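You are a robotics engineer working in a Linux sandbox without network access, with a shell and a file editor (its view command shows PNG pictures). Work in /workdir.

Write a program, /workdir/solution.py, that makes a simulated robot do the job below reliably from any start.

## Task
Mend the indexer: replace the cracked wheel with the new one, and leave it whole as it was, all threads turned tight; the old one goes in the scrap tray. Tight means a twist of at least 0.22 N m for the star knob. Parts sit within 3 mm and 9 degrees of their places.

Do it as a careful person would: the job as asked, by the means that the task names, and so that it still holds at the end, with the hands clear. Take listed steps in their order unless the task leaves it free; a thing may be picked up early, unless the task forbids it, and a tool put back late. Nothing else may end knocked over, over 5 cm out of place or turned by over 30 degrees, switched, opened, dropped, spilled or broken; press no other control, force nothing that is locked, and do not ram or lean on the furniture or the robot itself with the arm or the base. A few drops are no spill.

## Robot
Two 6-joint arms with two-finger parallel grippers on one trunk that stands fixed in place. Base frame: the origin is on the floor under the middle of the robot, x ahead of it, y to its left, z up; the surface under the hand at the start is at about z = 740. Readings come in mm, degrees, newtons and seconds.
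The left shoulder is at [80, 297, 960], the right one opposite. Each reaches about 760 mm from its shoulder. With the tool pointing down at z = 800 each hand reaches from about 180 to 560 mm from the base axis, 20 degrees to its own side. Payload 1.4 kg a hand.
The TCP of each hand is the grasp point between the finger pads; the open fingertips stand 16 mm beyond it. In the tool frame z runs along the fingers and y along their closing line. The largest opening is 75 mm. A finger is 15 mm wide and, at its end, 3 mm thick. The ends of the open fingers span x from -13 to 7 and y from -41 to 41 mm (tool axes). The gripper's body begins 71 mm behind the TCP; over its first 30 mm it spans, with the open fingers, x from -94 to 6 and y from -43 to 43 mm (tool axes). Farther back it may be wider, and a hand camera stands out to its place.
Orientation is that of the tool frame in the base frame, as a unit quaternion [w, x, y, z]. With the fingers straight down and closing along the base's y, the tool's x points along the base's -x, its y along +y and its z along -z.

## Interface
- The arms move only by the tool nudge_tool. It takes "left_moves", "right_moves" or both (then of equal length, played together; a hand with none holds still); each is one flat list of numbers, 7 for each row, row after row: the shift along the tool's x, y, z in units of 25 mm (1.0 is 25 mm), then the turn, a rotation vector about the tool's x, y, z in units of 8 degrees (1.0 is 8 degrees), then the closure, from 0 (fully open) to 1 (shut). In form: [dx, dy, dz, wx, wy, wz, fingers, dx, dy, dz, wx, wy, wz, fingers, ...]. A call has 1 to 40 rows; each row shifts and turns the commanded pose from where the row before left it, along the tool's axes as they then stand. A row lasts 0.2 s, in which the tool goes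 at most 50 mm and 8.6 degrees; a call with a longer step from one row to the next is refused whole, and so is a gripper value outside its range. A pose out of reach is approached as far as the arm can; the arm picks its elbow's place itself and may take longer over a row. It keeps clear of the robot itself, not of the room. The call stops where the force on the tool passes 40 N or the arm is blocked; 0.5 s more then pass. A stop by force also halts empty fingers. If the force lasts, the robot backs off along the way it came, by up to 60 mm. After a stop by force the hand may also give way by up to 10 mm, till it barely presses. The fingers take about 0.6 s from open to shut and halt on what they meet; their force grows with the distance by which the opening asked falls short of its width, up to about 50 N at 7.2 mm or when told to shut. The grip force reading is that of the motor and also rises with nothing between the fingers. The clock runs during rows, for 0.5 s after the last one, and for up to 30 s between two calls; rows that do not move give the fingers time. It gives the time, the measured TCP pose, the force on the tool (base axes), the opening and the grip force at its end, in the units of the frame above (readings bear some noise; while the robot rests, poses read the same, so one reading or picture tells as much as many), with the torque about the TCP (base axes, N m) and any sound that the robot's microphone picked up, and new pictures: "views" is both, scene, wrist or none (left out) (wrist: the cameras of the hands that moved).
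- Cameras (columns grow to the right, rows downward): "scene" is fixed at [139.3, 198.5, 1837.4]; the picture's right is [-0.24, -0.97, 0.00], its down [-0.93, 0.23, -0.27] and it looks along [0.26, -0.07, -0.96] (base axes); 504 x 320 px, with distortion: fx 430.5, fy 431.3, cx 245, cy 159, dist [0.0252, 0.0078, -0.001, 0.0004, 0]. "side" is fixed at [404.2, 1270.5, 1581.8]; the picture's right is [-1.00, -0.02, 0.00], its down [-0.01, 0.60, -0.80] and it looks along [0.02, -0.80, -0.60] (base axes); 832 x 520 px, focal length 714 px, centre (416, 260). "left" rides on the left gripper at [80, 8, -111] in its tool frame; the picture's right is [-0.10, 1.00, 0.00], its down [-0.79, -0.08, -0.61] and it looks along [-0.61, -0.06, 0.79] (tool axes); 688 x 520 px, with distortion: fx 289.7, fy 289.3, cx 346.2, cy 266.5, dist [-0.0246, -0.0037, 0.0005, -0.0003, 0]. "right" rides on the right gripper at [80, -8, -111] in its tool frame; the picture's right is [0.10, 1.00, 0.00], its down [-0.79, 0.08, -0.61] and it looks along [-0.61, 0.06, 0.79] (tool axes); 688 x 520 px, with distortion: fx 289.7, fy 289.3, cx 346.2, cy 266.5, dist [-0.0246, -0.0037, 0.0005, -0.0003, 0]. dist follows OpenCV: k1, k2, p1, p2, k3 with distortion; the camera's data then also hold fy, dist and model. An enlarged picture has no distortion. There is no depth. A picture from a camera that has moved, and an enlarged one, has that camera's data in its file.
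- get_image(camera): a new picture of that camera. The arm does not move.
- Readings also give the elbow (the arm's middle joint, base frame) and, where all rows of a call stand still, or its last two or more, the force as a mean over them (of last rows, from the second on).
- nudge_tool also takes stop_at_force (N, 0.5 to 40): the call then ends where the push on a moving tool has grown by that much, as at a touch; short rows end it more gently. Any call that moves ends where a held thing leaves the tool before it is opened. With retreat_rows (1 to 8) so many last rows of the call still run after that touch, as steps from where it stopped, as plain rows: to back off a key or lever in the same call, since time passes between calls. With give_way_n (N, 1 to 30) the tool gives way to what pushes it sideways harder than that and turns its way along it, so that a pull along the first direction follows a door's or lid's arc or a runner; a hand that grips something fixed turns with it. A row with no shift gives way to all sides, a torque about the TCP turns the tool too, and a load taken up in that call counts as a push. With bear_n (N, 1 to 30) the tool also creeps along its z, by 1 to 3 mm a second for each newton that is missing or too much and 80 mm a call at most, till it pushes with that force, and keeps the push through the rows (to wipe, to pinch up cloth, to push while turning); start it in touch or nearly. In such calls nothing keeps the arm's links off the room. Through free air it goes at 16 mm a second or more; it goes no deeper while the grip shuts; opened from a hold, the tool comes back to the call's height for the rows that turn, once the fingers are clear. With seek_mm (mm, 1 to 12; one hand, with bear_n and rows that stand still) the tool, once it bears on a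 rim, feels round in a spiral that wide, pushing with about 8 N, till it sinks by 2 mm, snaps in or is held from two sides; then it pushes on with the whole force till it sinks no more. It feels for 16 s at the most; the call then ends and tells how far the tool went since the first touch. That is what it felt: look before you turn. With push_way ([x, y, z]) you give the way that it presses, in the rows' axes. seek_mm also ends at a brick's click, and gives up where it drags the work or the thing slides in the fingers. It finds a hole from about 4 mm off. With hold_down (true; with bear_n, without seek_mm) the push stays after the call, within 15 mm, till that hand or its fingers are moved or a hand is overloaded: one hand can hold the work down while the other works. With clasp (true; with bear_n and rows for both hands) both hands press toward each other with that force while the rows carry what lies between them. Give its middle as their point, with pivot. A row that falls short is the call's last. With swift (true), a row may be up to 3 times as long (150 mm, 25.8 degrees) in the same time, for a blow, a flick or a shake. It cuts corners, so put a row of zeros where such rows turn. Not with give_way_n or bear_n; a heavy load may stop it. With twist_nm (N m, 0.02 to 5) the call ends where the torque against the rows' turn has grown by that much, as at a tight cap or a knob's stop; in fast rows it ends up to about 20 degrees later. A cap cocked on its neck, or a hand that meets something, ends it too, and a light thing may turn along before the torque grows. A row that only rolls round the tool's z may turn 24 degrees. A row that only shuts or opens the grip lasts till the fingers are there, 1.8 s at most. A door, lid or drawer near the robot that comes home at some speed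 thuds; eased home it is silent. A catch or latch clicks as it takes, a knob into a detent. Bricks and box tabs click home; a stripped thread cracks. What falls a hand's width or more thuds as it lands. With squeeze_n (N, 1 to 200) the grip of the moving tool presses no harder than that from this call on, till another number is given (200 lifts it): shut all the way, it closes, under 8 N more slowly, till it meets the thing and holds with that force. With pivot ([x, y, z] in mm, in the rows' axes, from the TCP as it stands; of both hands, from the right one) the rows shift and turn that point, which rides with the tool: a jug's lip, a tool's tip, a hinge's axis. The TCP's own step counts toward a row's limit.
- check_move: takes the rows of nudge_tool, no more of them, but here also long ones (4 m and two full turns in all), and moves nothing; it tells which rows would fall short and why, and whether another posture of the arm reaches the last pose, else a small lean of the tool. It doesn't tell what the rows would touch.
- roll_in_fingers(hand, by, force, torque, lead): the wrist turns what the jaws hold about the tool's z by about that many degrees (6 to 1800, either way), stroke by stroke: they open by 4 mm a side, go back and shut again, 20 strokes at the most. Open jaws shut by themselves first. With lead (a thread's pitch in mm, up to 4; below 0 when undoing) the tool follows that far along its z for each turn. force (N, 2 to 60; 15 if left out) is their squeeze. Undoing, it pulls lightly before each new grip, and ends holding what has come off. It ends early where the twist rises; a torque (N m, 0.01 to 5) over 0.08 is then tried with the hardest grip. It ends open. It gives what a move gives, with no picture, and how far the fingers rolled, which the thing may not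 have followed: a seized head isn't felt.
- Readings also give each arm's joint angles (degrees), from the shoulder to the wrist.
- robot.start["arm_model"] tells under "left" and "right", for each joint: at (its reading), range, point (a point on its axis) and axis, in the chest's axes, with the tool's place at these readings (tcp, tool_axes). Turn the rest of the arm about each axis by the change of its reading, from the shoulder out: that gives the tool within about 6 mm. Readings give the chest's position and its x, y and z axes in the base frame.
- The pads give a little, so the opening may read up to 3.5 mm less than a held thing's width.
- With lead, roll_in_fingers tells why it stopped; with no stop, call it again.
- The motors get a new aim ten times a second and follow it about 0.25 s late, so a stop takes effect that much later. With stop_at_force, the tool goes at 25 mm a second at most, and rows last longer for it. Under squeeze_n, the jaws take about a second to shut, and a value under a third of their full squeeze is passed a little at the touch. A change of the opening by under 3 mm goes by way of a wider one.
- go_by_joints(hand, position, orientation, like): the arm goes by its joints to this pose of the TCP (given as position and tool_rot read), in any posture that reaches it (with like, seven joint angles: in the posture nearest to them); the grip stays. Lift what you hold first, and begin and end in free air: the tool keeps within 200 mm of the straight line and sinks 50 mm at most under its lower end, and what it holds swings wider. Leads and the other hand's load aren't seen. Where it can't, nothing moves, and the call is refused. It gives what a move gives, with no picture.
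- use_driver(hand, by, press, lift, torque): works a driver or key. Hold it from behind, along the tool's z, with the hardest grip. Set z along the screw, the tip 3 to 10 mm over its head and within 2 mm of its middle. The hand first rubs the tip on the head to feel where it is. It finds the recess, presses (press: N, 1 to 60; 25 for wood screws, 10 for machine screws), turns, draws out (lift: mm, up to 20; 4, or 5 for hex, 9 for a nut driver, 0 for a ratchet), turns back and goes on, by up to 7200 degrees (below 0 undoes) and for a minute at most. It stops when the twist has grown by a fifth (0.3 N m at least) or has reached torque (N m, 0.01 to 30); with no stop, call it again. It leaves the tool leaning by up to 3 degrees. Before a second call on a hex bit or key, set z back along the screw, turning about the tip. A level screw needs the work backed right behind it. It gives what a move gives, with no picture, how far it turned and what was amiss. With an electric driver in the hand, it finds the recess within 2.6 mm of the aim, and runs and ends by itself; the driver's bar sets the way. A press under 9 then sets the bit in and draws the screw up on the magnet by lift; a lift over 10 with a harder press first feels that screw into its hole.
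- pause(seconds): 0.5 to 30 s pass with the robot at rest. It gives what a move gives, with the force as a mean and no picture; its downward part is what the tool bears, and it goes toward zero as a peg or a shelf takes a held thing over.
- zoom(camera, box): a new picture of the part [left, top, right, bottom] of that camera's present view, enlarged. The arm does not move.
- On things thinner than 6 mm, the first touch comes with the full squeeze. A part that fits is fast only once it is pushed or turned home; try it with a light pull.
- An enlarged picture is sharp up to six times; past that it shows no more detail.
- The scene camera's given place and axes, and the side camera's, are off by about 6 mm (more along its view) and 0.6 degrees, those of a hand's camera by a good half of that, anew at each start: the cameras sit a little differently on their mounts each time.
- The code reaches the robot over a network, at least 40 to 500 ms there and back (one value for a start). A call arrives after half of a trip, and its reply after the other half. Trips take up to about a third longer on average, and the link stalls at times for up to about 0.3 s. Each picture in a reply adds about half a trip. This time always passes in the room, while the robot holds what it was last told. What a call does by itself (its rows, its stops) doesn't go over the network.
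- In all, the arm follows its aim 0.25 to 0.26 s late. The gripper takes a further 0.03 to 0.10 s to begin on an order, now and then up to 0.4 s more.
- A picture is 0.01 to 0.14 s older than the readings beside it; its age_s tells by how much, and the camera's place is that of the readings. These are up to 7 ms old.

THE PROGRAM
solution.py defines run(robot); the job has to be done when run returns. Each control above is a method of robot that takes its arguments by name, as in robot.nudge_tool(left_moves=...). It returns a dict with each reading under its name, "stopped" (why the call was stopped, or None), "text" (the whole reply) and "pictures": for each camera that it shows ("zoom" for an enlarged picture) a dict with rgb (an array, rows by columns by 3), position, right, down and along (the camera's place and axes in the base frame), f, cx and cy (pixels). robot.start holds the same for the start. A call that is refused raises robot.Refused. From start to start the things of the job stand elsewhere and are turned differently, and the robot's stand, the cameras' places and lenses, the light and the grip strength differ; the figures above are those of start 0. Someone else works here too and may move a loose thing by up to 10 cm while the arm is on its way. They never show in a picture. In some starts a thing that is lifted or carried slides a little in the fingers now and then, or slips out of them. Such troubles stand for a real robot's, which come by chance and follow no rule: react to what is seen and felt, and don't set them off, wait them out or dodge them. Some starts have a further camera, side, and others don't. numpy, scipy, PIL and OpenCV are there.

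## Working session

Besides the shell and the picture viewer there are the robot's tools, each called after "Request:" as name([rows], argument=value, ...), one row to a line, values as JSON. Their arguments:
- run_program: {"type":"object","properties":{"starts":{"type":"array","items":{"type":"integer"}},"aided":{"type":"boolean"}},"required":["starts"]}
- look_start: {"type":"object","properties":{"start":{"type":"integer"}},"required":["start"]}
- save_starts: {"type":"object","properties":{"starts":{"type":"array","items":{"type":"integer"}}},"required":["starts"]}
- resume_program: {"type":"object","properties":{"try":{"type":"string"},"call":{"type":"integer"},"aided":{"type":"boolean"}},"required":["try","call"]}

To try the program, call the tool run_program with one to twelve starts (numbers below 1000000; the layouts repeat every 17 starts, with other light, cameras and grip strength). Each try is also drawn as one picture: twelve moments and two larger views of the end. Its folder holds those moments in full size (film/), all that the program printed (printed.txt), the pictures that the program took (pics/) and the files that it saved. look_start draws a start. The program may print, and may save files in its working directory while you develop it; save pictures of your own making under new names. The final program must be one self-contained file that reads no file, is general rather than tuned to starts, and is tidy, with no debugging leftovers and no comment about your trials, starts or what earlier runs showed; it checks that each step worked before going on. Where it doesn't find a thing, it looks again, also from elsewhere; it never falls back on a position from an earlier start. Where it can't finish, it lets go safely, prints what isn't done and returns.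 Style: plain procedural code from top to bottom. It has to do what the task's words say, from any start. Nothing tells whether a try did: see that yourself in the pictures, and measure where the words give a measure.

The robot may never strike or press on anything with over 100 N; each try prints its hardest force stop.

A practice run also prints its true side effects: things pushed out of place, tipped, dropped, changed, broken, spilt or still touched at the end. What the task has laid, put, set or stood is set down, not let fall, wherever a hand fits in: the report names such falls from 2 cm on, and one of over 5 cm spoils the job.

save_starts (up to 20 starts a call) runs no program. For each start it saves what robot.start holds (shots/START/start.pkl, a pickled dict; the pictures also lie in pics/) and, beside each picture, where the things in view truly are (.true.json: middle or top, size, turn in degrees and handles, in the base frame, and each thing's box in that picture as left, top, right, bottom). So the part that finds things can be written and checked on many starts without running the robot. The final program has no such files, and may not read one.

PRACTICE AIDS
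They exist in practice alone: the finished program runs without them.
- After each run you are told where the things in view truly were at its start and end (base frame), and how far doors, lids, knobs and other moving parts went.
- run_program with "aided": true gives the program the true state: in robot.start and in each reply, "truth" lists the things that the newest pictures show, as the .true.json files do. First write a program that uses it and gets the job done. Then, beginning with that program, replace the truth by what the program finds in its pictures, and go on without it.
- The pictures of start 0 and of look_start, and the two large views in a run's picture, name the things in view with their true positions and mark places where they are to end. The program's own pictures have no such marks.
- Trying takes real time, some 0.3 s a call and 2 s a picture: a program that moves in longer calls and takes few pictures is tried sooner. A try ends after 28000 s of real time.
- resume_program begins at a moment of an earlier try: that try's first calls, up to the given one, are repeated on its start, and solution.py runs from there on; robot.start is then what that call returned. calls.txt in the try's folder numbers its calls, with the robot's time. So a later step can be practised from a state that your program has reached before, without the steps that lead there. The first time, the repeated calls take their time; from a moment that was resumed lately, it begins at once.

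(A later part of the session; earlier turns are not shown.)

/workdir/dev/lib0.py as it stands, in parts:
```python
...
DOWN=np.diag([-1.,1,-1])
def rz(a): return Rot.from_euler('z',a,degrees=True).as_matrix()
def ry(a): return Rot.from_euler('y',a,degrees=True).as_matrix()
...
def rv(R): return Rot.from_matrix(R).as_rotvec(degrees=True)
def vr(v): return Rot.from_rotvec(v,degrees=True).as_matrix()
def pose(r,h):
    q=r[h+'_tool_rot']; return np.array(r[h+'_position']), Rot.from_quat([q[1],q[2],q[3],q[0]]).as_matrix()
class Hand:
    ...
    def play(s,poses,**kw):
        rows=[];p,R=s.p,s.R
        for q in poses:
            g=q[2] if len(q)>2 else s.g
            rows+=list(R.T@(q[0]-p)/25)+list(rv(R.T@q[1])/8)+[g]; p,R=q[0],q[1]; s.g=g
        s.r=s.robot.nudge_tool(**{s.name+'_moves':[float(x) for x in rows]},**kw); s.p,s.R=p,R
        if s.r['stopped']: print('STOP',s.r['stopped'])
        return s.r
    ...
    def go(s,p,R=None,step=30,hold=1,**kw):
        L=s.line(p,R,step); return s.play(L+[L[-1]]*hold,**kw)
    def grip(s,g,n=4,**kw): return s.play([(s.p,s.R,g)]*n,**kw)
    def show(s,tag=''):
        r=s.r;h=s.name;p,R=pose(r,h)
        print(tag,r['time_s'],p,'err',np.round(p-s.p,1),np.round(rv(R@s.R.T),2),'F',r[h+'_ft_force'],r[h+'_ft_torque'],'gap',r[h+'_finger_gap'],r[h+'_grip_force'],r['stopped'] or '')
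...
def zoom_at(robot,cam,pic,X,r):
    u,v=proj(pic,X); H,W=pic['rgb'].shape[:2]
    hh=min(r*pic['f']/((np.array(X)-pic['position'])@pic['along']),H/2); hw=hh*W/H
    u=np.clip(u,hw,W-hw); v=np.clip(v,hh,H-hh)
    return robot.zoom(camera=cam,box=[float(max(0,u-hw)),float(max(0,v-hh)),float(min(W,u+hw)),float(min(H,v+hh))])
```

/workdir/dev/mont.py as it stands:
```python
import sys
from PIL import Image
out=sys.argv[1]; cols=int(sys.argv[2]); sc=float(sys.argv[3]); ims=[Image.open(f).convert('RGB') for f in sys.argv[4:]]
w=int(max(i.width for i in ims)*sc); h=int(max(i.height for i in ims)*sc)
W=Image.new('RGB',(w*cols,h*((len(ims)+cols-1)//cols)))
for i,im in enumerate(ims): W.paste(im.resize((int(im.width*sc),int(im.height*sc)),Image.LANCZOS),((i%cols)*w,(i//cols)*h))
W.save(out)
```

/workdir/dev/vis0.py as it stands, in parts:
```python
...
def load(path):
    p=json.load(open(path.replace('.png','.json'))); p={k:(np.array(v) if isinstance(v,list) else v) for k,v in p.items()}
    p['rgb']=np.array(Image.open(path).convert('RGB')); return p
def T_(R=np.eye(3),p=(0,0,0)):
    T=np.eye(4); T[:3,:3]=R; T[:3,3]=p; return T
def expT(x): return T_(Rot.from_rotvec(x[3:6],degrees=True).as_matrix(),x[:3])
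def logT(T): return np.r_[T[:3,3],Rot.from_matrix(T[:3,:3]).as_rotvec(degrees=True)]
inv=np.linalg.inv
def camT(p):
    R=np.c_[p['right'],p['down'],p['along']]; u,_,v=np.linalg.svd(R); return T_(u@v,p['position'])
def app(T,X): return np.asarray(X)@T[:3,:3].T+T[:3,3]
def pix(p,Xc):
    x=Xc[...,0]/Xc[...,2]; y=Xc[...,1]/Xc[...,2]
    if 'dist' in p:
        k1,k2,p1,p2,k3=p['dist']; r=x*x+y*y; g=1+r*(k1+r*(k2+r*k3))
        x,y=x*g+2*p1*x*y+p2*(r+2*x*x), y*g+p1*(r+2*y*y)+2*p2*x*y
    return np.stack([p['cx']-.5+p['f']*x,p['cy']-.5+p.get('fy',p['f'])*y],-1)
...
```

View /workdir/pics/m1.png

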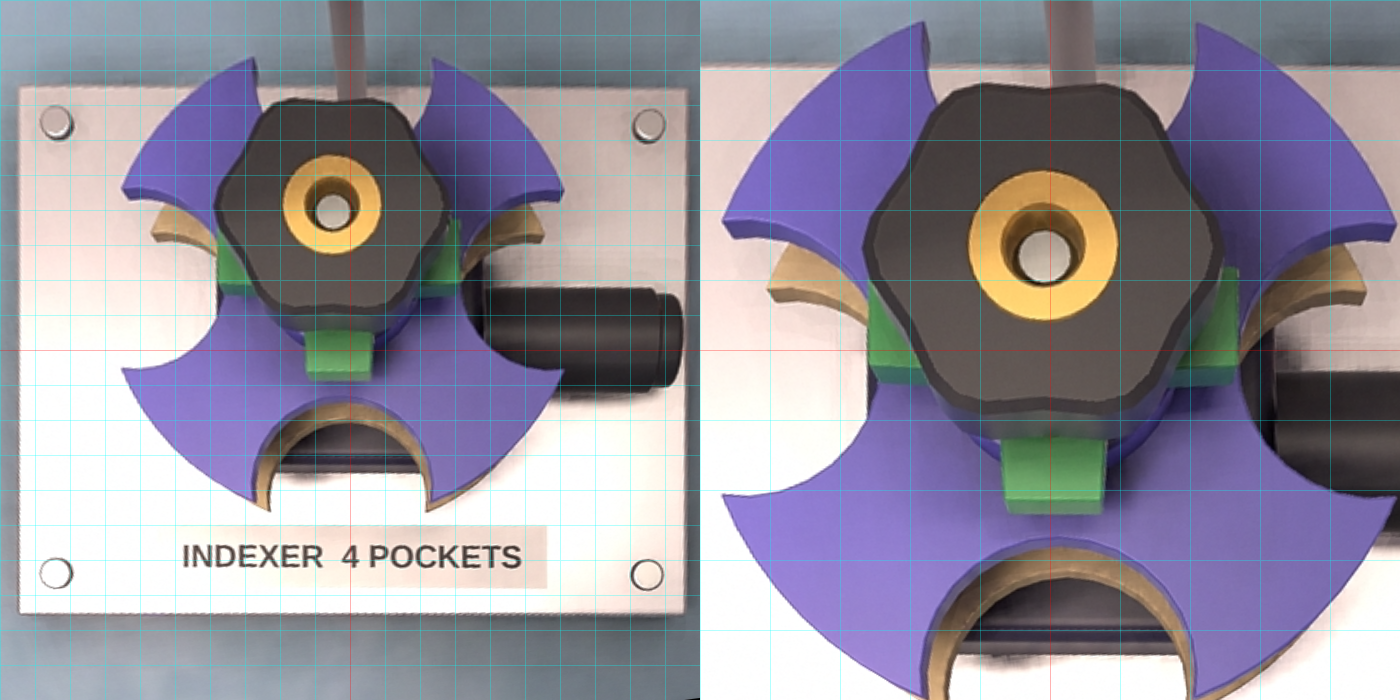

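```bash
cd /workdir; cat > dev/edge0.py <<'E'
from vis0 import *
def circle(r,c=(0,0),n=48): a=np.arange(n)*2*np.pi/n; return np.c_[c[0]+r*np.cos(a),c[1]+r*np.sin(a)]
def rect(w,d,c=(0,0),n=(12,12)):
    k=np.array([[w,-d],[w,d],[-w,d],[-w,-d]])/2+c
    return np.vstack([np.linspace(k[i],k[(i+1)%4],n[(i+1)%2],endpoint=False) for i in range(4)])
def rot2(a): a=np.radians(a); return np.array([[np.cos(a),-np.sin(a)],[np.sin(a),np.cos(a)]])
def wheel(R,d,r):
    x=(R*R-r*r+d*d)/(2*d); y=np.sqrt(R*R-x*x); a=np.arctan2(y,x); b=np.arctan2(y,x-d)
    t=np.linspace(2*np.pi-b,b,16,endpoint=False); s=np.linspace(a,np.pi/2-a,12,endpoint=False)
    q=np.vstack([np.c_[d+r*np.cos(t),r*np.sin(t)],np.c_[R*np.cos(s),R*np.sin(s)]])
    return np.vstack([q@rot2(90*k).T for k in range(4)])
def cross(L,w,r):
    x=np.sqrt(r*r-w*w/4); a=np.arctan2(w/2,x); s=np.linspace(a,np.pi/2-a,4,endpoint=False)
    q=np.vstack([np.linspace([x,-w/2],[L,-w/2],3,endpoint=False),np.linspace([L,-w/2],[L,w/2],4,endpoint=False),np.linspace([L,w/2],[x,w/2],3,endpoint=False),np.c_[r*np.cos(s),r*np.sin(s)]])
    return np.vstack([q@rot2(90*k).T for k in range(4)])
def star(r,e,ph=0):
    a=np.arange(60)*2*np.pi/60; q=r+e*np.cos(6*a); return np.c_[q*np.cos(a),q*np.sin(a)]@rot2(ph).T
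def loop(poly,z):
    b=np.roll(poly,-1,0); P=np.c_[(poly+b)/2,np.full(len(poly),z)]; D=np.c_[b-poly,np.zeros(len(poly))]
    return np.c_[P,D/np.linalg.norm(D,axis=1)[:,None]]
class Solid:
    def __init__(s,poly,z0,z1,hole=None):
        s.z0,s.z1=z0,z1; s.lo=poly.min(0)-1; n=((poly.max(0)+1-s.lo)*4).astype(int)
        s.m=np.zeros(n[::-1],np.uint8); cv2.fillPoly(s.m,[np.round((poly-s.lo)*4).astype(np.int32)],1)
        if hole is not None: cv2.fillPoly(s.m,[np.round((hole-s.lo)*4).astype(np.int32)],0)
        s.m=cv2.erode(s.m,np.ones((3,3),np.uint8))
    def hides(s,P,C):
        d=C-P; t=np.sort(np.clip(np.c_[s.z0+.3-P[:,2],s.z1-.3-P[:,2]]/d[:,2:3],0,1),1)
        Q=P[:,None,:2]+(t[:,:1]+(t[:,1:]-t[:,:1])*np.linspace(0,1,8))[...,None]*d[:,None,:2]
        i=np.round((Q-s.lo)*4).astype(int)
        return s.m[np.clip(i[...,1],0,s.m.shape[0]-1),np.clip(i[...,0],0,s.m.shape[1]-1)].any(1)&(t[:,1]>t[:,0])
def search(p,uv,n,rng):
    if 'g' not in p: p['g']=cv2.GaussianBlur(np.sqrt(p['rgb'].astype(np.float32))*16,(0,0),.8)
    s=np.arange(-rng-2,rng+2.01,.5); t=np.c_[-n[:,1],n[:,0]]; prof=0
    for k in (-2,0,2):
        q=(uv[:,None]+s[None,:,None]*n[:,None]+k*t[:,None]).astype(np.float32)
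        prof=prof+cv2.remap(p['g'],q[...,0],q[...,1],cv2.INTER_LINEAR,borderMode=cv2.BORDER_REPLICATE)/3
    g=np.linalg.norm(prof[:,2:]-prof[:,:-2],axis=2); s=s[1:-1]
    pk=np.zeros_like(g); pk[:,1:-1]=np.where((g[:,1:-1]>=g[:,2:])&(g[:,1:-1]>g[:,:-2]),g[:,1:-1],0)
    j=np.clip(np.argmax(np.sqrt(pk)*np.exp(-.5*(s/rng*1.3)**2),1),1,len(s)-2); i=np.arange(len(j))
    a,b,c=g[i,j-1],g[i,j],g[i,j+1]
    return s[j]+.25*(a-c)/np.minimum(a-2*b+c,-1e-6), pk[i,j]
def match(p,Tco,E,solids,rng,mask=None):
    C=inv(Tco)[:3,3]; ok=np.ones(len(E),bool)
    for s in solids: ok&=~s.hides(E[:,:3],C)
    Xc=app(Tco,E[:,:3]); uv=pix(p,Xc); t=pix(p,app(Tco,E[:,:3]+.1*E[:,3:6]))-uv; t/=np.linalg.norm(t,axis=1)[:,None]; n=np.c_[t[:,1],-t[:,0]]
    H,W=p['rgb'].shape[:2]; ok&=(Xc[:,2]>20)&(uv[:,0]>4)&(uv[:,0]<W-5)&(uv[:,1]>4)&(uv[:,1]<H-5)
    if mask is not None: ok&=~mask[np.clip(uv[:,1].astype(int),0,H-1),np.clip(uv[:,0].astype(int),0,W-1)]
    d,g=search(p,uv,n,rng); ok&=g>3
    return ok,uv+d[:,None]*n,n,uv
def draw(p,uv,ok,hit=None,sc=1):
    im=cv2.resize(p['rgb'],None,fx=sc,fy=sc,interpolation=cv2.INTER_CUBIC)
    for i in np.where(ok)[0]:
        c=(0,255,0) if hit is None or np.linalg.norm(hit[i]-uv[i])<1.2 else (255,0,0)
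        cv2.circle(im,tuple(np.round(((uv[i]+.5)*sc-.5)*8).astype(int)),8,c,-1,cv2.LINE_AA,3)
    return im
CAM={'left':([80,8,-111],[[-.10,1,0],[-.79,-.08,-.61],[-.61,-.06,.79]]),'right':([80,-8,-111],[[.10,1,0],[-.79,.08,-.61],[-.61,.06,.79]])}
def fingermask(p):
    f0,cx0,cy0=289.7,346.2,266.5
    poly=np.array([[272,236],[290,400],[360,370],[425,365],[415,222],[435,222],[590,380],[590,520],[140,520],[140,380]],float)
    q=(poly-[cx0,cy0])/f0*p['f']+[p['cx'],p['cy']]; m=np.zeros(p['rgb'].shape[:2],np.uint8); cv2.fillPoly(m,[q.astype(np.int32)],1); return m>0
E
cat > dev/ba1.py <<'E'
import sys; sys.path.insert(0,'/workdir/dev')
from edge0 import *
names=dict(py=0,pz=10,sx=84.5,sy=64.5,sr=4.3,sz=12,R=51.7,d=50,r=18.5,w1=57,w1b=50,w2=88,cl=24,cw=14,kr=19.5,ke=1.2,kz=136.5,br=8,bx=0,by=65,bw=20,bd=12,bz=126,bh=10,w2b=81,lw=104,ld=17,ly=-59,wx=0,wy=0)
def model(v):
    pl=rect(190,150,(0,v['py']),(24,20)); wh=wheel(v['R'],v['d'],v['r'])+[v['wx'],v['wy']]; cr=cross(v['cl'],v['cw'],16); kn=star(v['kr'],v['ke']); ob=rect(v['bw'],v['bd'],(v['bx'],v['by']),(5,4))
    E=[loop(pl,v['pz'])]+[loop(circle(v['sr'],(a*v['sx'],b*v['sy']+v['py']),12),v['sz']) for a in(-1,1) for b in (-1,1)]
    E+=[loop(wh,v['w1']),loop(wh,v['w1b']),loop(wh,v['w2']),loop(wh,v['w2b']),loop(cr,110),loop(kn,v['kz']),loop(circle(v['br'],n=24),137),loop(ob,v['bz']),loop(ob,v['bz']-v['bh'])]
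    S=lambda:[Solid(pl,0,v['pz']),Solid(rect(66,66),10,46),Solid(rect(70,28,(55,0)),14,42),Solid(wh,v['w1b'],v['w1']),Solid(wh,v['w2b'],v['w2']),Solid(circle(16),50,118),Solid(cr,100,110),Solid(kn,122,v['kz']),Solid(ob,v['bz']-v['bh'],v['bz']),Solid(circle(4.5,(v['bx'],v['by'])),10,v['bz']-v['bh'])]
    return np.vstack(E),S
T,log=pickle.load(open('runs/004_start0/log.pkl','rb'))
Two=T_(Rot.from_euler('z',-104,degrees=True).as_matrix(),[424,162,740])
views=[[z1['pictures']['zoom'],z2['pictures']['zoom']] for r,z1,z2 in log]
poses=[inv(camT(v[0]))@Two for v in views]
v=dict(names); E,S=model(v); S=S()
for k,(a,b) in enumerate(views):
    m=fingermask(a); sub=E[:88]
    best=None
    for dx in np.arange(-5,5.1,1):
      for dy in np.arange(-5,5.1,1):
        Tc=expT([0,0,0,dx,dy,0])@poses[k]; ok,hit,n,uv=match(a,Tc,sub,[],6,m); sc=search(a,uv,n,6)[1][ok].clip(0,20).sum()
        if best is None or sc>best[0]: best=sc,Tc
    Tc=best[1]
    for rng in (10,8,5,4,3):
        ok,hit,n,uv=match(a,Tc,E[:88+48],S,rng,m)
        x=least_squares(lambda x:((pix(a,app(expT(x)@Tc,E[:136][ok,:3]))-hit[ok])*n[ok]).sum(1),np.zeros(6),loss='cauchy',f_scale=rng/4).x; Tc=expT(x)@Tc
    poses[k]=Tc
pickle.dump(poses,open('/tmp/poses0.pkl','wb'))
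ims=[]
for k in (0,1,3,7):
    a=views[k][0]; ok,hit,n,uv=match(a,poses[k],E,S,3,fingermask(a)); ims.append(draw(a,uv,ok,hit))
Image.fromarray(np.vstack([np.hstack(ims[:2]),np.hstack(ims[2:])])).save('pics/m1.png')
E
python3 dev/ba1.py
```

```text
(no output)
```

View /workdir/pics/m1.png

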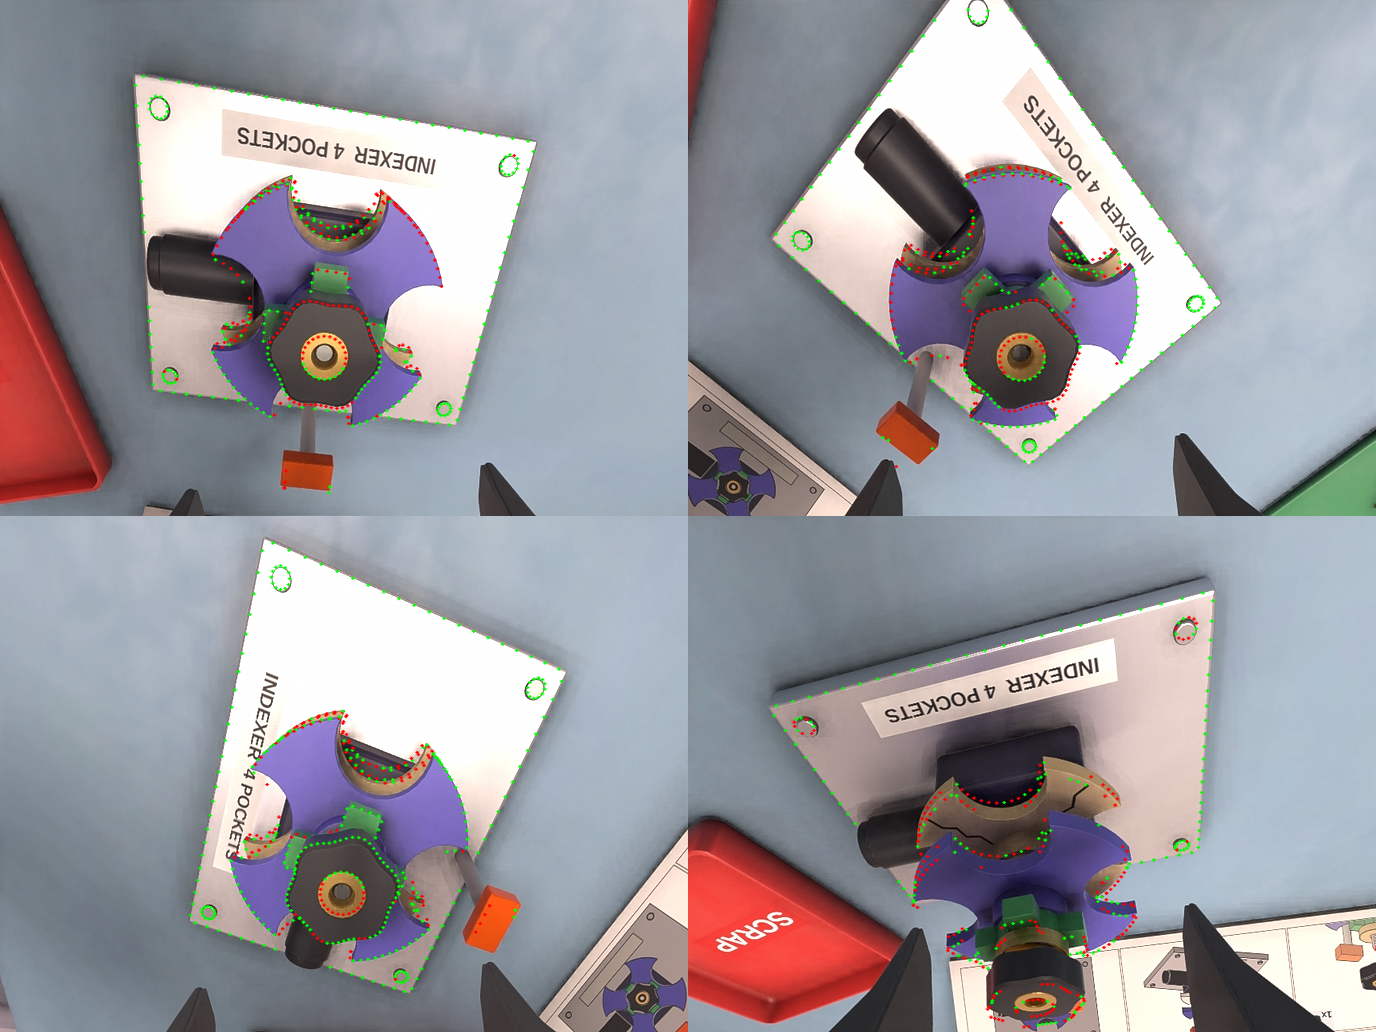

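```bash
cd /workdir; cat > dev/ba2.py <<'E'
exec(open('dev/ba1.py').read().split("v=dict(names)")[0])
poses=pickle.load(open('/tmp/poses0.pkl','rb'))
v=dict(names); v.update(d=46,r=19.5,R=52,br=10.5*.75,by=62,bz=124,bd=14)
free=[k for k in v if k not in('lw','ld','ly','pz','py')]
for rng in (10,8,6,5,4,3,3,2.5):
    E,S=model(v); S=S(); M=[]
    for k,pair in enumerate(views):
        for j,a in enumerate(pair):
            ok,hit,n,uv=match(a,poses[k],E,S,rng*(1.5 if j else 1),fingermask(a)); M.append((k,a,ok,hit,n))
    def res(x):
        w=dict(v); w.update(zip(free,x)); E=model(w)[0]; Ts=[expT(x[len(free)+6*k:][:6])@poses[k] for k in range(len(views))]
        return np.concatenate([((pix(a,app(Ts[k],E[ok,:3]))-hit[ok])*n[ok]).sum(1) for k,a,ok,hit,n in M])
    s=least_squares(res,np.r_[[v[k] for k in free],np.zeros(6*len(views))],loss='cauchy',f_scale=rng/5,max_nfev=8,x_scale='jac'); x=s.x
    v.update(zip(free,x)); poses=[expT(x[len(free)+6*k:][:6])@poses[k] for k in range(len(views))]
    print(rng,np.median(abs(s.fun)))
print({k:round(float(x),2) for k,x in v.items()})
for k,(a,b) in enumerate(views):
    Tt=Two@inv(poses[k]); Tr=camT(a); print(k,np.round(Tt[:3,3]-Tr[:3,3],1),np.round(logT(Tt@inv(Tr))[3:],2),log[k][0]['left_joint angles'])
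pickle.dump((v,poses),open('/tmp/poses1.pkl','wb'))
E,S=model(v); S=S(); ims=[]
for k,j in ((0,1),(3,1),(7,1),(8,0)):
    a=views[k][j]; ok,hit,n,uv=match(a,poses[k],E,S,3,fingermask(a)); ims.append(draw(a,uv,ok,hit))
Image.fromarray(np.vstack([np.hstack(ims[:2]),np.hstack(ims[2:])])).save('pics/m1.png')
E
time python3 dev/ba2.py
```

```text
bash:  1202 Killed                     python3 dev/ba2.py

real	0m24.747s
user	0m25.639s
sys	0m5.104s
```

View /workdir/pics/m1.png

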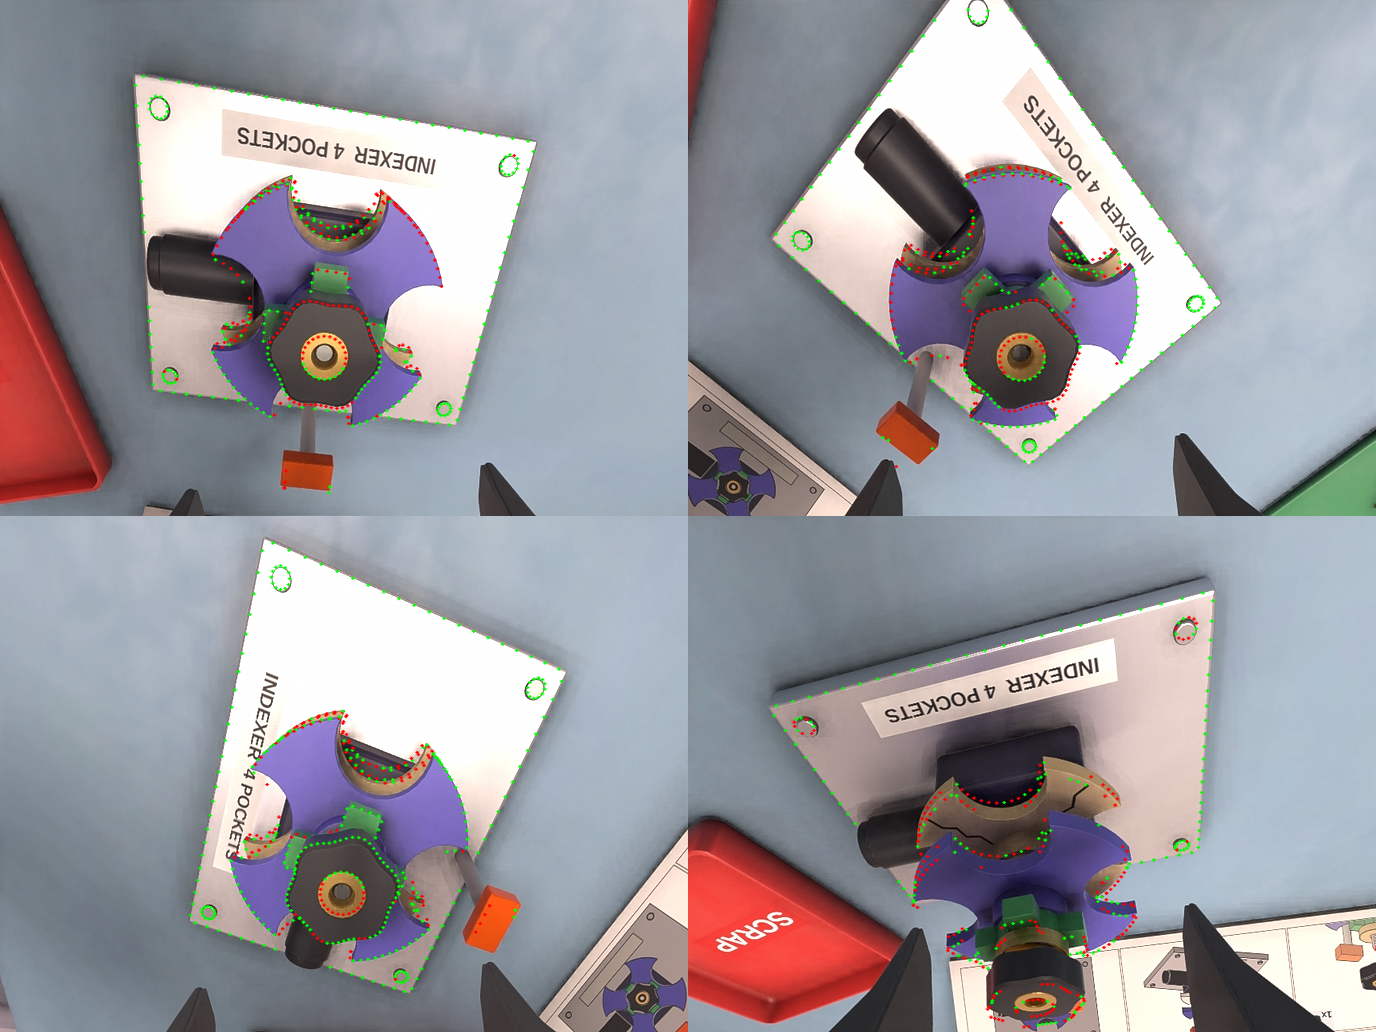

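```bash
cd /workdir; free -m | head -2; sed -i 's|return np.concatenate(\[((pix(a,app(Ts\[k\],E\[ok,:3\]))-hit\[ok\])\*n\[ok\]).sum(1) for k,a,ok,hit,n in M\])|return np.concatenate([((pix(a,app(Ts[k],E[ok,:3]))-hit[ok])*n[ok]).sum(1) for k,a,ok,hit,n in M]+[(x[:len(free)]-[v[k] for k in free])*.3]*3)|; s/,x_scale=.jac.//' dev/ba2.py; sed -i "s/v=dict(names); v.update/v=dict(names); v.update/" dev/ba2.py; rm pics/m1.png; time python3 dev/ba2.py
```

```text
               total        used        free      shared  buff/cache   available
Mem:            3987         254        3825          13          62        3732
10 0.7309149278011909
8 0.4705978402758886
6 0.35476065956543557
5 0.3245946996835311
4 0.2984943519343676
3 0.2822614126622906
3 0.28382618475939014
2.5 0.26842527789213655
{'py': 0.0, 'pz': 10.0, 'sx': 83.86, 'sy': 63.68, 'sr': 4.82, 'sz': 13.1, 'R': 52.23, 'd': 45.3, 'r': 19.7, 'w1': 56.07, 'w1b': 48.47, 'w2': 87.69, 'cl': 24.12, 'cw': 13.24, 'kr': 19.71, 'ke': 1.16, 'kz': 135.77, 'br': 8.63, 'bx': 0.03, 'by': 66.18, 'bw': 23.82, 'bd': 13.66, 'bz': 109.81, 'bh': -0.0, 'w2b': 80.26, 'lw': 104.0, 'ld': 17.0, 'ly': -59.0, 'wx': 0.03, 'wy': -0.02}
0 [ 3.  -0.5  3.6] [ 2.26  2.28 -0.31] [18.3, 40.0, 0.0, 53.6, 85.4, 89.4, 17.9]
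1 [ 2.7 -3.4 -0.1] [ 1.86  2.82 -0.68] [14.6, 35.5, 0.0, 64.2, 81.5, 89.4, 53.7]
2 [2.1 1.  5.2] [ 2.73  1.96 -0.23] [22.7, 39.8, 0.0, 54.0, 85.2, 89.4, -16.3]
3 [2.8 3.1 3.6] [ 2.87  1.6  -0.28] [26.9, 36.3, 0.0, 62.9, 82.3, 89.4, -52.4]
4 [3.5 4.1 1.3] [ 2.77  1.35 -0.26] [28.3, 29.2, 0.0, 73.6, 78.4, 89.4, -81.1]
5 [ 1.3 -1.7  4.1] [ 2.56  2.27 -0.7 ] [19.7, 46.8, 0.0, 48.4, 84.6, 89.5, -1.9]
6 [ 2.2 -1.   5.3] [ 2.62  2.52 -0.69] [19.7, 28.5, 0.0, 80.8, 71.4, 89.5, -1.8]
7 [-1.   2.7  3.4] [ 2.57  2.94 -0.14] [19.3, -1.1, 0.0, 124.1, 30.8, 89.6, -1.5]
8 [ -7.1  11.7 -15.1] [-0.76  0.33 -0.63] [7.1, 10.6, 0.0, 109.9, 46.7, 68.2, -60.9]
real	0m36.171s
user	0m47.134s
sys	0m0.711s
```

View /workdir/pics/m1.png

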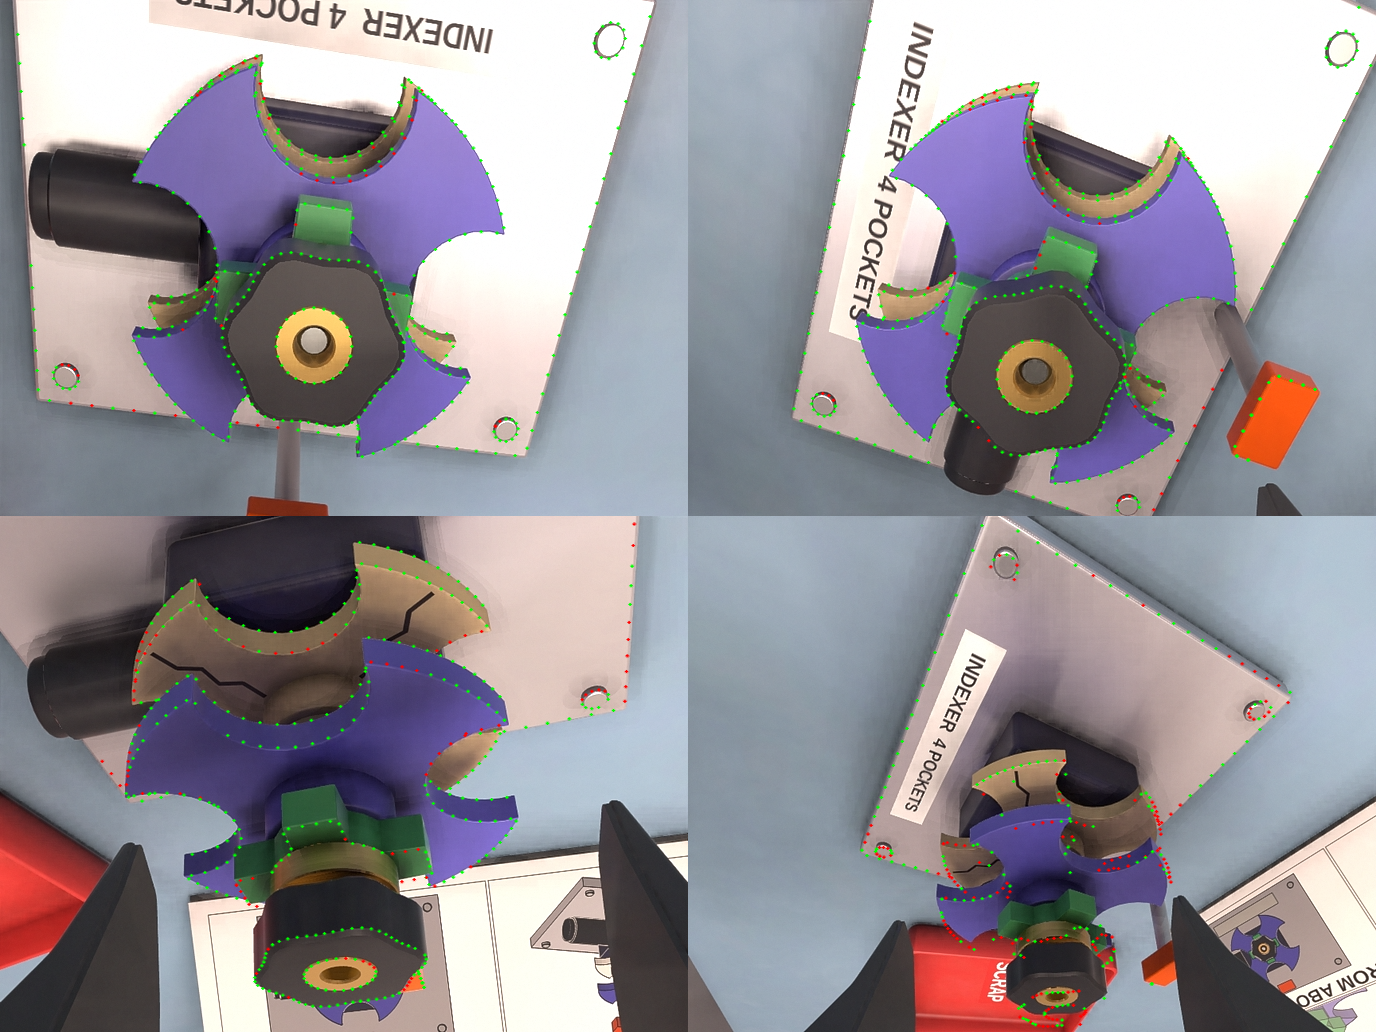

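```bash
cd /workdir; cat >> dev/lib0.py <<'E'
def T_(R=np.eye(3),p=(0,0,0)):
    T=np.eye(4); T[:3,:3]=R; T[:3,3]=p; return T
class Kin:
    def __init__(s,start,h):
        m=start['arm_model'][h]; k=[0,1,3,4,5,6]; s.k=k
        s.at=np.array(m['at'])[k]; s.rng=np.array(m['range'])[k]; s.pt=np.array(m['point'])[k]+start['chest position']; s.ax=np.array(m['axis'])[k]
        s.T0=T_(Rot.from_matrix(np.array(m['tool_axes']).T).as_matrix(),np.array(m['tcp'])+start['chest position'])
    def fk(s,q):
        T=np.eye(4); A=[];P=[]
        for i in range(6):
            A.append(T[:3,:3]@s.ax[i]); P.append(T[:3,:3]@s.pt[i]+T[:3,3]); R=vr(s.ax[i]*(q[i]-s.at[i])); T=T@T_(R,s.pt[i]-R@s.pt[i])
        T=T@s.T0; A=np.array(A); P=np.array(P)
        return T,np.r_[np.cross(A,T[:3,3]-P).T*np.pi/180,A.T]
    def ik(s,p,R,q):
        q=np.array(q,float)
        for i in range(30):
            T,J=s.fk(q); e=np.r_[p-T[:3,3],rv(R@T[:3,:3].T)]
            d=np.linalg.solve(J,e); q+=d*min(1,15/max(abs(d).max(),1e-9))
            if abs(d).max()<1e-3: break
        return q
E
cat > dev/e2.py <<'E'
def run(robot):
    np.set_printoptions(precision=2,suppress=True,linewidth=200)
    L=Hand(robot,'left'); Rh=Hand(robot,'right'); K=Kin(robot.start,'left')
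    def qerr(tag):
        q=np.array(L.r['left_joint angles'])[K.k]; T,J=K.fk(q); p,R=pose(L.r,'left')
        e=np.r_[p-L.p,rv(R@L.R.T)]; f=np.r_[np.array(L.r['left_ft_force']),np.array(L.r['left_ft_torque'])]
        tau=(J[:3].T@f[:3])*180/np.pi/1000+J[3:].T@f[3:]
        print(tag,'e',e,'dq',np.linalg.solve(J,e),'tau',tau); return J
    def jmove(dq,n=2):
        e=J@dq; return [(p0+e[:3],vr(e[3:])@R0)]*n
    p0=np.array([400,150,960.]); R0=DOWN
    L.go(p0,R0,hold=2); J=qerr('at')
    for sgn in (1,-1,1,-1):
        d=np.array([1,1,-1,1,1,1])*3.*sgn
        L.play(jmove(d/2,1)+jmove(d,2)+jmove(d*.66,1)+jmove(d*.33,1)+jmove(d*0,3)); qerr('from %d'%sgn)
    for rep in range(2):
      for amp,n,hold in [(2,10,1),(2,10,2),(1.5,16,1),(1.5,16,2),(1.2,16,2)]:
        d=np.array([1,1,-1,1,1,1])*(1 if rep else -1)
        L.play(jmove(d*1.5,1)+jmove(d*3,2)+jmove(d*1.5,1)+jmove(d*0,2))
        P=[]
        for i in range(n): P+=jmove(d*amp*(1-i/n)*(-1)**(i+1),hold)
        L.play(P+jmove(d*0,2)); qerr(f'dither {amp} {n} {hold}')
    L.go([380,60,960],DOWN)
    Rr=rz(90)@ry(-52)@DOWN
    Rh.go([390,-250,1000]); Rh.go([380,-90,985],Rr,hold=3,views='wrist'); Rh.show()
    for yaw,g in [(0,0),(-45,0),(-85,0),(-85,1),(80,.5)]:
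        L.go(L.p,rz(yaw)@DOWN); L.grip(g,5,views='wrist'); L.show()
        pic=robot.get_image(camera='right')['pictures']['right']
        zoom_at(robot,'right',pic,L.p+[0,0,25],70)
        robot.zoom(camera='left',box=[230,180,470,361])
E
cat dev/lib0.py dev/e2.py > solution.py
```

```text
(no output)
```

Request:
run_program(starts=[0], aided=true)

```text
start 0: the program ran to its end; ended at 124 s after 53 calls; force stops 0; side effects: none; picture: runs/005_start0/film.png
truly, at the start (base frame, mm): indexer base middle [424.0, 162.0, 806.0], turned -104.0 degrees; new wheel middle [401.0, 530.0, 753.0], turned -135.0 degrees; pocket wheel middle [424.0, 162.0, 830.0], turned -104.0 degrees; timing cam middle [424.0, 162.0, 845.0], turned -104.0 degrees; clamp washer middle [424.0, 162.0, 854.0], turned -104.0 degrees; star knob middle [424.0, 162.0, 867.0], turned -104.0 degrees; cracked wheel middle [424.0, 162.0, 799.0], turned -104.0 degrees; scrap tray top [449.0, -80.0, 744.0], turned -88.0 degrees; scrap tray middle [449.0, -80.0, 754.0], turned -88.0 degrees; spares tray middle [426.0, 502.0, 745.0], turned -100.0 degrees
truly, at the end (base frame, mm): indexer base middle [424.0, 162.0, 806.0], turned -104.0 degrees; new wheel middle [401.0, 530.0, 753.0], turned -135.0 degrees; wheel spacer middle [424.0, 162.0, 815.0], turned -104.0 degrees; pocket wheel middle [424.0, 162.0, 830.0], turned -104.0 degrees; timing cam middle [424.0, 162.0, 845.0], turned -104.0 degrees; clamp washer middle [424.0, 162.0, 854.0], turned -104.0 degrees; star knob middle [424.0, 162.0, 867.0], turned -104.0 degrees; cracked wheel middle [424.0, 162.0, 799.0], turned -104.0 degrees; scrap tray top [449.0, -80.0, 744.0], turned -88.0 degrees; scrap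 tray middle [449.0, -80.0, 754.0], turned -88.0 degrees; indexer leaflet middle [717.0, 188.0, 873.0], turned -108.0 degrees
 0.17]
from -1 e [-0.7   1.    4.   -0.92 -0.46 -0.34] dq [-0.34 -1.    0.56 -0.31 -0.7  -0.68] tau [ 0.    0.95  2.24  1.65  0.06 -0.18]
from 1 e [ 0.8  -0.1  -7.1   1.15  1.15  0.46] dq [ 0.18  1.75 -0.91  0.66  0.63  0.65] tau [-0.04 -0.63 -1.91 -1.55 -0.01  0.11]
from -1 e [-0.7   0.2   2.3  -0.92 -0.46 -0.23] dq [-0.25 -0.97  0.9  -0.69 -0.7  -0.47] tau [-0.07  0.89  1.95  1.35  0.1  -0.19]
dither 2 10 1 e [ 1.   -0.5   1.3  -0.11 -0.23  0.  ] dq [ 0.    0.04 -0.4   0.1  -0.02  0.  ] tau [-0.24 -0.26 -0.78 -0.63  0.03  0.05]
dither 2 10 2 e [-1.   -0.7  -3.2   0.11  0.46 -0.11] dq [ 0.13  0.3   0.35 -0.18 -0.06  0.01] tau [ 0.12  0.38  0.33  0.09 -0.02 -0.01]
dither 1.5 16 1 e [-1.1  -1.9   2.8  -0.34 -0.34 -0.11] dq [ 0.24 -0.52  0.11 -0.04 -0.19  0.12] tau [-0.08  0.82  1.76  1.27  0.08 -0.1 ]
dither 1.5 16 2 e [-0.4  -0.3  -1.    0.11  0.11  0.  ] dq [ 0.09  0.08  0.13 -0.06  0.06  0.09] tau [-0.02  0.1   0.19  0.1   0.02 -0.  ]
dither 1.2 16 2 e [-0.4   0.4  -1.4   0.11  0.34 -0.11] dq [-0.03  0.25 -0.01  0.12 -0.02 -0.14] tau [-0.25  0.11  0.07 -0.03  0.12 -0.05]
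dither 2 10 1 e [ 0.1   1.9  -4.8   0.34  0.69  0.  ] dq [-0.22  0.62  0.25 -0.1   0.08 -0.22] tau [-0.24  0.18  0.09 -0.03  0.13 -0.04]
dither 2 10 2 e [-0.9   1.1  -1.8   0.    0.34  0.  ] dq [-0.15 -0.    0.48 -0.15 -0.12 -0.15] tau [ 0.27  0.45  1.    0.7  -0.07 -0.05]
dither 1.5 16 1 e [ 1.    0.7  -6.    0.34  0.57  0.11] dq [-0.11  0.83  0.18 -0.34  0.11  0.01] tau [-0.4  -0.2  -1.21 -1.1   0.16  0.04]
dither 1.5 16 2 e [-1.2  -0.6  -1.1   0.    0.23 -0.11] dq [ 0.12 -0.01  0.31 -0.09 -0.08  0.  ] tau [ 0.25 -0.1   0.05  0.14 -0.13  0.01]
dither 1.2 16 2 e [-1.3   0.9  -3.8   0.34  0.57 -0.23] dq [ 0.02  0.28  0.53 -0.16  0.11 -0.21] tau [ 0.26  0.51  0.68  0.31 -0.08 -0.01]
 95.8 [381.6 -93.9 992.5] err [ 1.6 -3.9  7.5] [-0.72 -0.56 -1.44] F [-0.8, -0.6, 2.9] [-0.1, 0.06, -0.03] gap 74.9 0.1 
 98.8 [378.7  61.2 963.3] err [-1.3  1.2  3.3] [-0.34 -0.46 -0.46] F [-4.9, 4.0, -2.3] [-0.06, -0.02, -0.04] gap 75.0 0.2 
 104.2 [379.5  61.3 964. ] err [-0.5  1.3  4. ] [-0.47 -0.55  0.84] F [-2.7, 2.9, -1.4] [-0.05, -0.03, 0.03] gap 75.0 0.1 
 109.3 [380.6  62.  953.5] err [ 0.6  2.  -6.5] [0.84 1.09 0.68] F [6.2, -4.8, 2.2] [0.0, 0.04, 0.09] gap 75.0 0.2 
 113.8 [380.7  61.4 952.6] err [ 0.7  1.4 -7.4] [0.69 0.92 0.68] F [6.9, -5.4, 1.9] [0.02, 0.02, 0.02] gap 0.0 35.0 
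 122.7 [379.7  59.4 953. ] err [-0.3 -0.6 -7. ] [ 0.66  1.   -0.3 ] F [5.2, -2.9, 0.7] [0.0, 0.0, -0.05] gap 38.1 0.0
```

```bash
cd /workdir/runs/005_start0; head -4 printed.txt; cd pics; Z=($(ls *zoom.png)); echo ${Z[@]}; python3 ../../../dev/mont.py /workdir/pics/m1.png 3 .7 ${Z[0]} ${Z[2]} ${Z[4]} ${Z[6]} ${Z[1]} ${Z[7]} && echo ok
```

```text
at e [-1.    0.1   1.9  -0.8  -0.23 -0.34] dq [-0.2  -0.75  0.7  -0.44 -0.67 -0.54] tau [ 0.29  0.91  1.82  1.21 -0.1  -0.11]
from 1 e [ 1.3  -0.7  -5.2   1.15  0.92  0.23] dq [ 0.29  1.74 -1.38  0.92  0.71  0.53] tau [-0.13 -0.38 -1.63 -1.48  0.04  0.17]
from -1 e [-0.7   1.    4.   -0.92 -0.46 -0.34] dq [-0.34 -1.    0.56 -0.31 -0.7  -0.68] tau [ 0.    0.95  2.24  1.65  0.06 -0.18]
from 1 e [ 0.8  -0.1  -7.1   1.15  1.15  0.46] dq [ 0.18  1.75 -0.91  0.66  0.63  0.65] tau [-0.04 -0.63 -1.91 -1.55 -0.01  0.11]
045_zoom.png 046_zoom.png 051_zoom.png 052_zoom.png 057_zoom.png 058_zoom.png 062_zoom.png 063_zoom.png 068_zoom.png 069_zoom.png
ok
```

View /workdir/pics/m1.png

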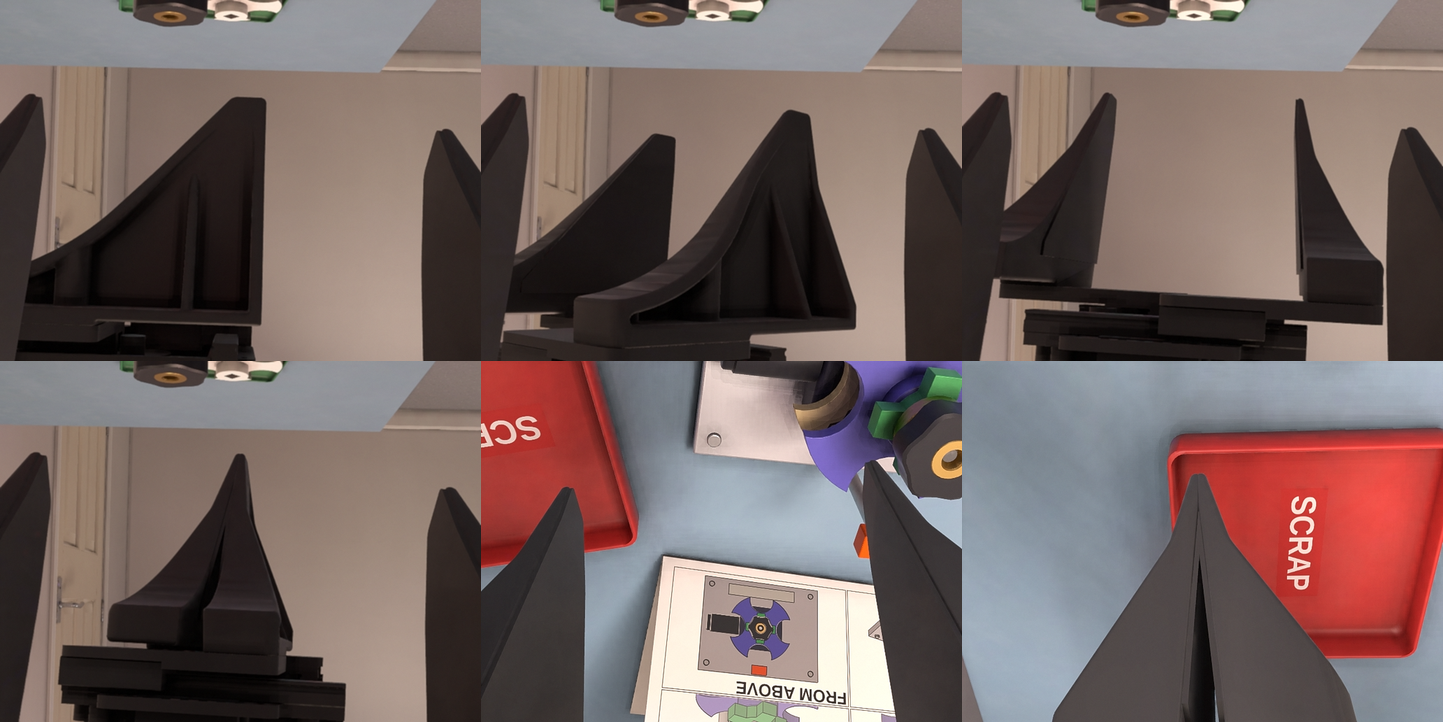

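```bash
cd /workdir; cat > dev/e3.py <<'E'
def run(robot):
    np.set_printoptions(precision=2,suppress=True,linewidth=200)
    L=Hand(robot,'left'); K=Kin(robot.start,'left')
    p0=np.array([400,150,960.]); R0=rz(-70)@DOWN
    L.go(p0,R0,hold=2); q0=K.ik(p0,R0,K.at); J=K.fk(q0)[1]
    log=[]
    def step(dq,n=1):
        T=K.fk(q0+dq)[0]
        L.play([(T[:3,3],T[:3,:3])]*n); p,R=pose(L.r,'left')
        log.append(np.r_[L.r['time_s'],dq,K.ik(p,R,q0)-q0,np.array(L.r['left_joint angles'])[K.k]-q0,p-p0,L.r['left_ft_force']])
    d=np.array([.4,1,-1,.7,.7,.7])
    for s in list(np.arange(0,3,.25))+[3]*4+list(np.arange(3,-3,-.25))+[-3]*4+list(np.arange(-3,0.1,.25)): step(d*s)
    rng=np.random.default_rng(0); dq=np.zeros(6)
    for i in range(60):
        dq=d*rng.normal(size=6)*1.3; step(dq)
    np.save('log.npy',np.array(log))
E
cat dev/lib0.py dev/e3.py > solution.py; python3 -c "import matplotlib; print(matplotlib.__version__)"
```

```text
Traceback (most recent call last):
  File "<string>", line 1, in <module>
    import matplotlib; print(matplotlib.__version__)
    ^^^^^^^^^^^^^^^^^
ModuleNotFoundError: No module named 'matplotlib'
```

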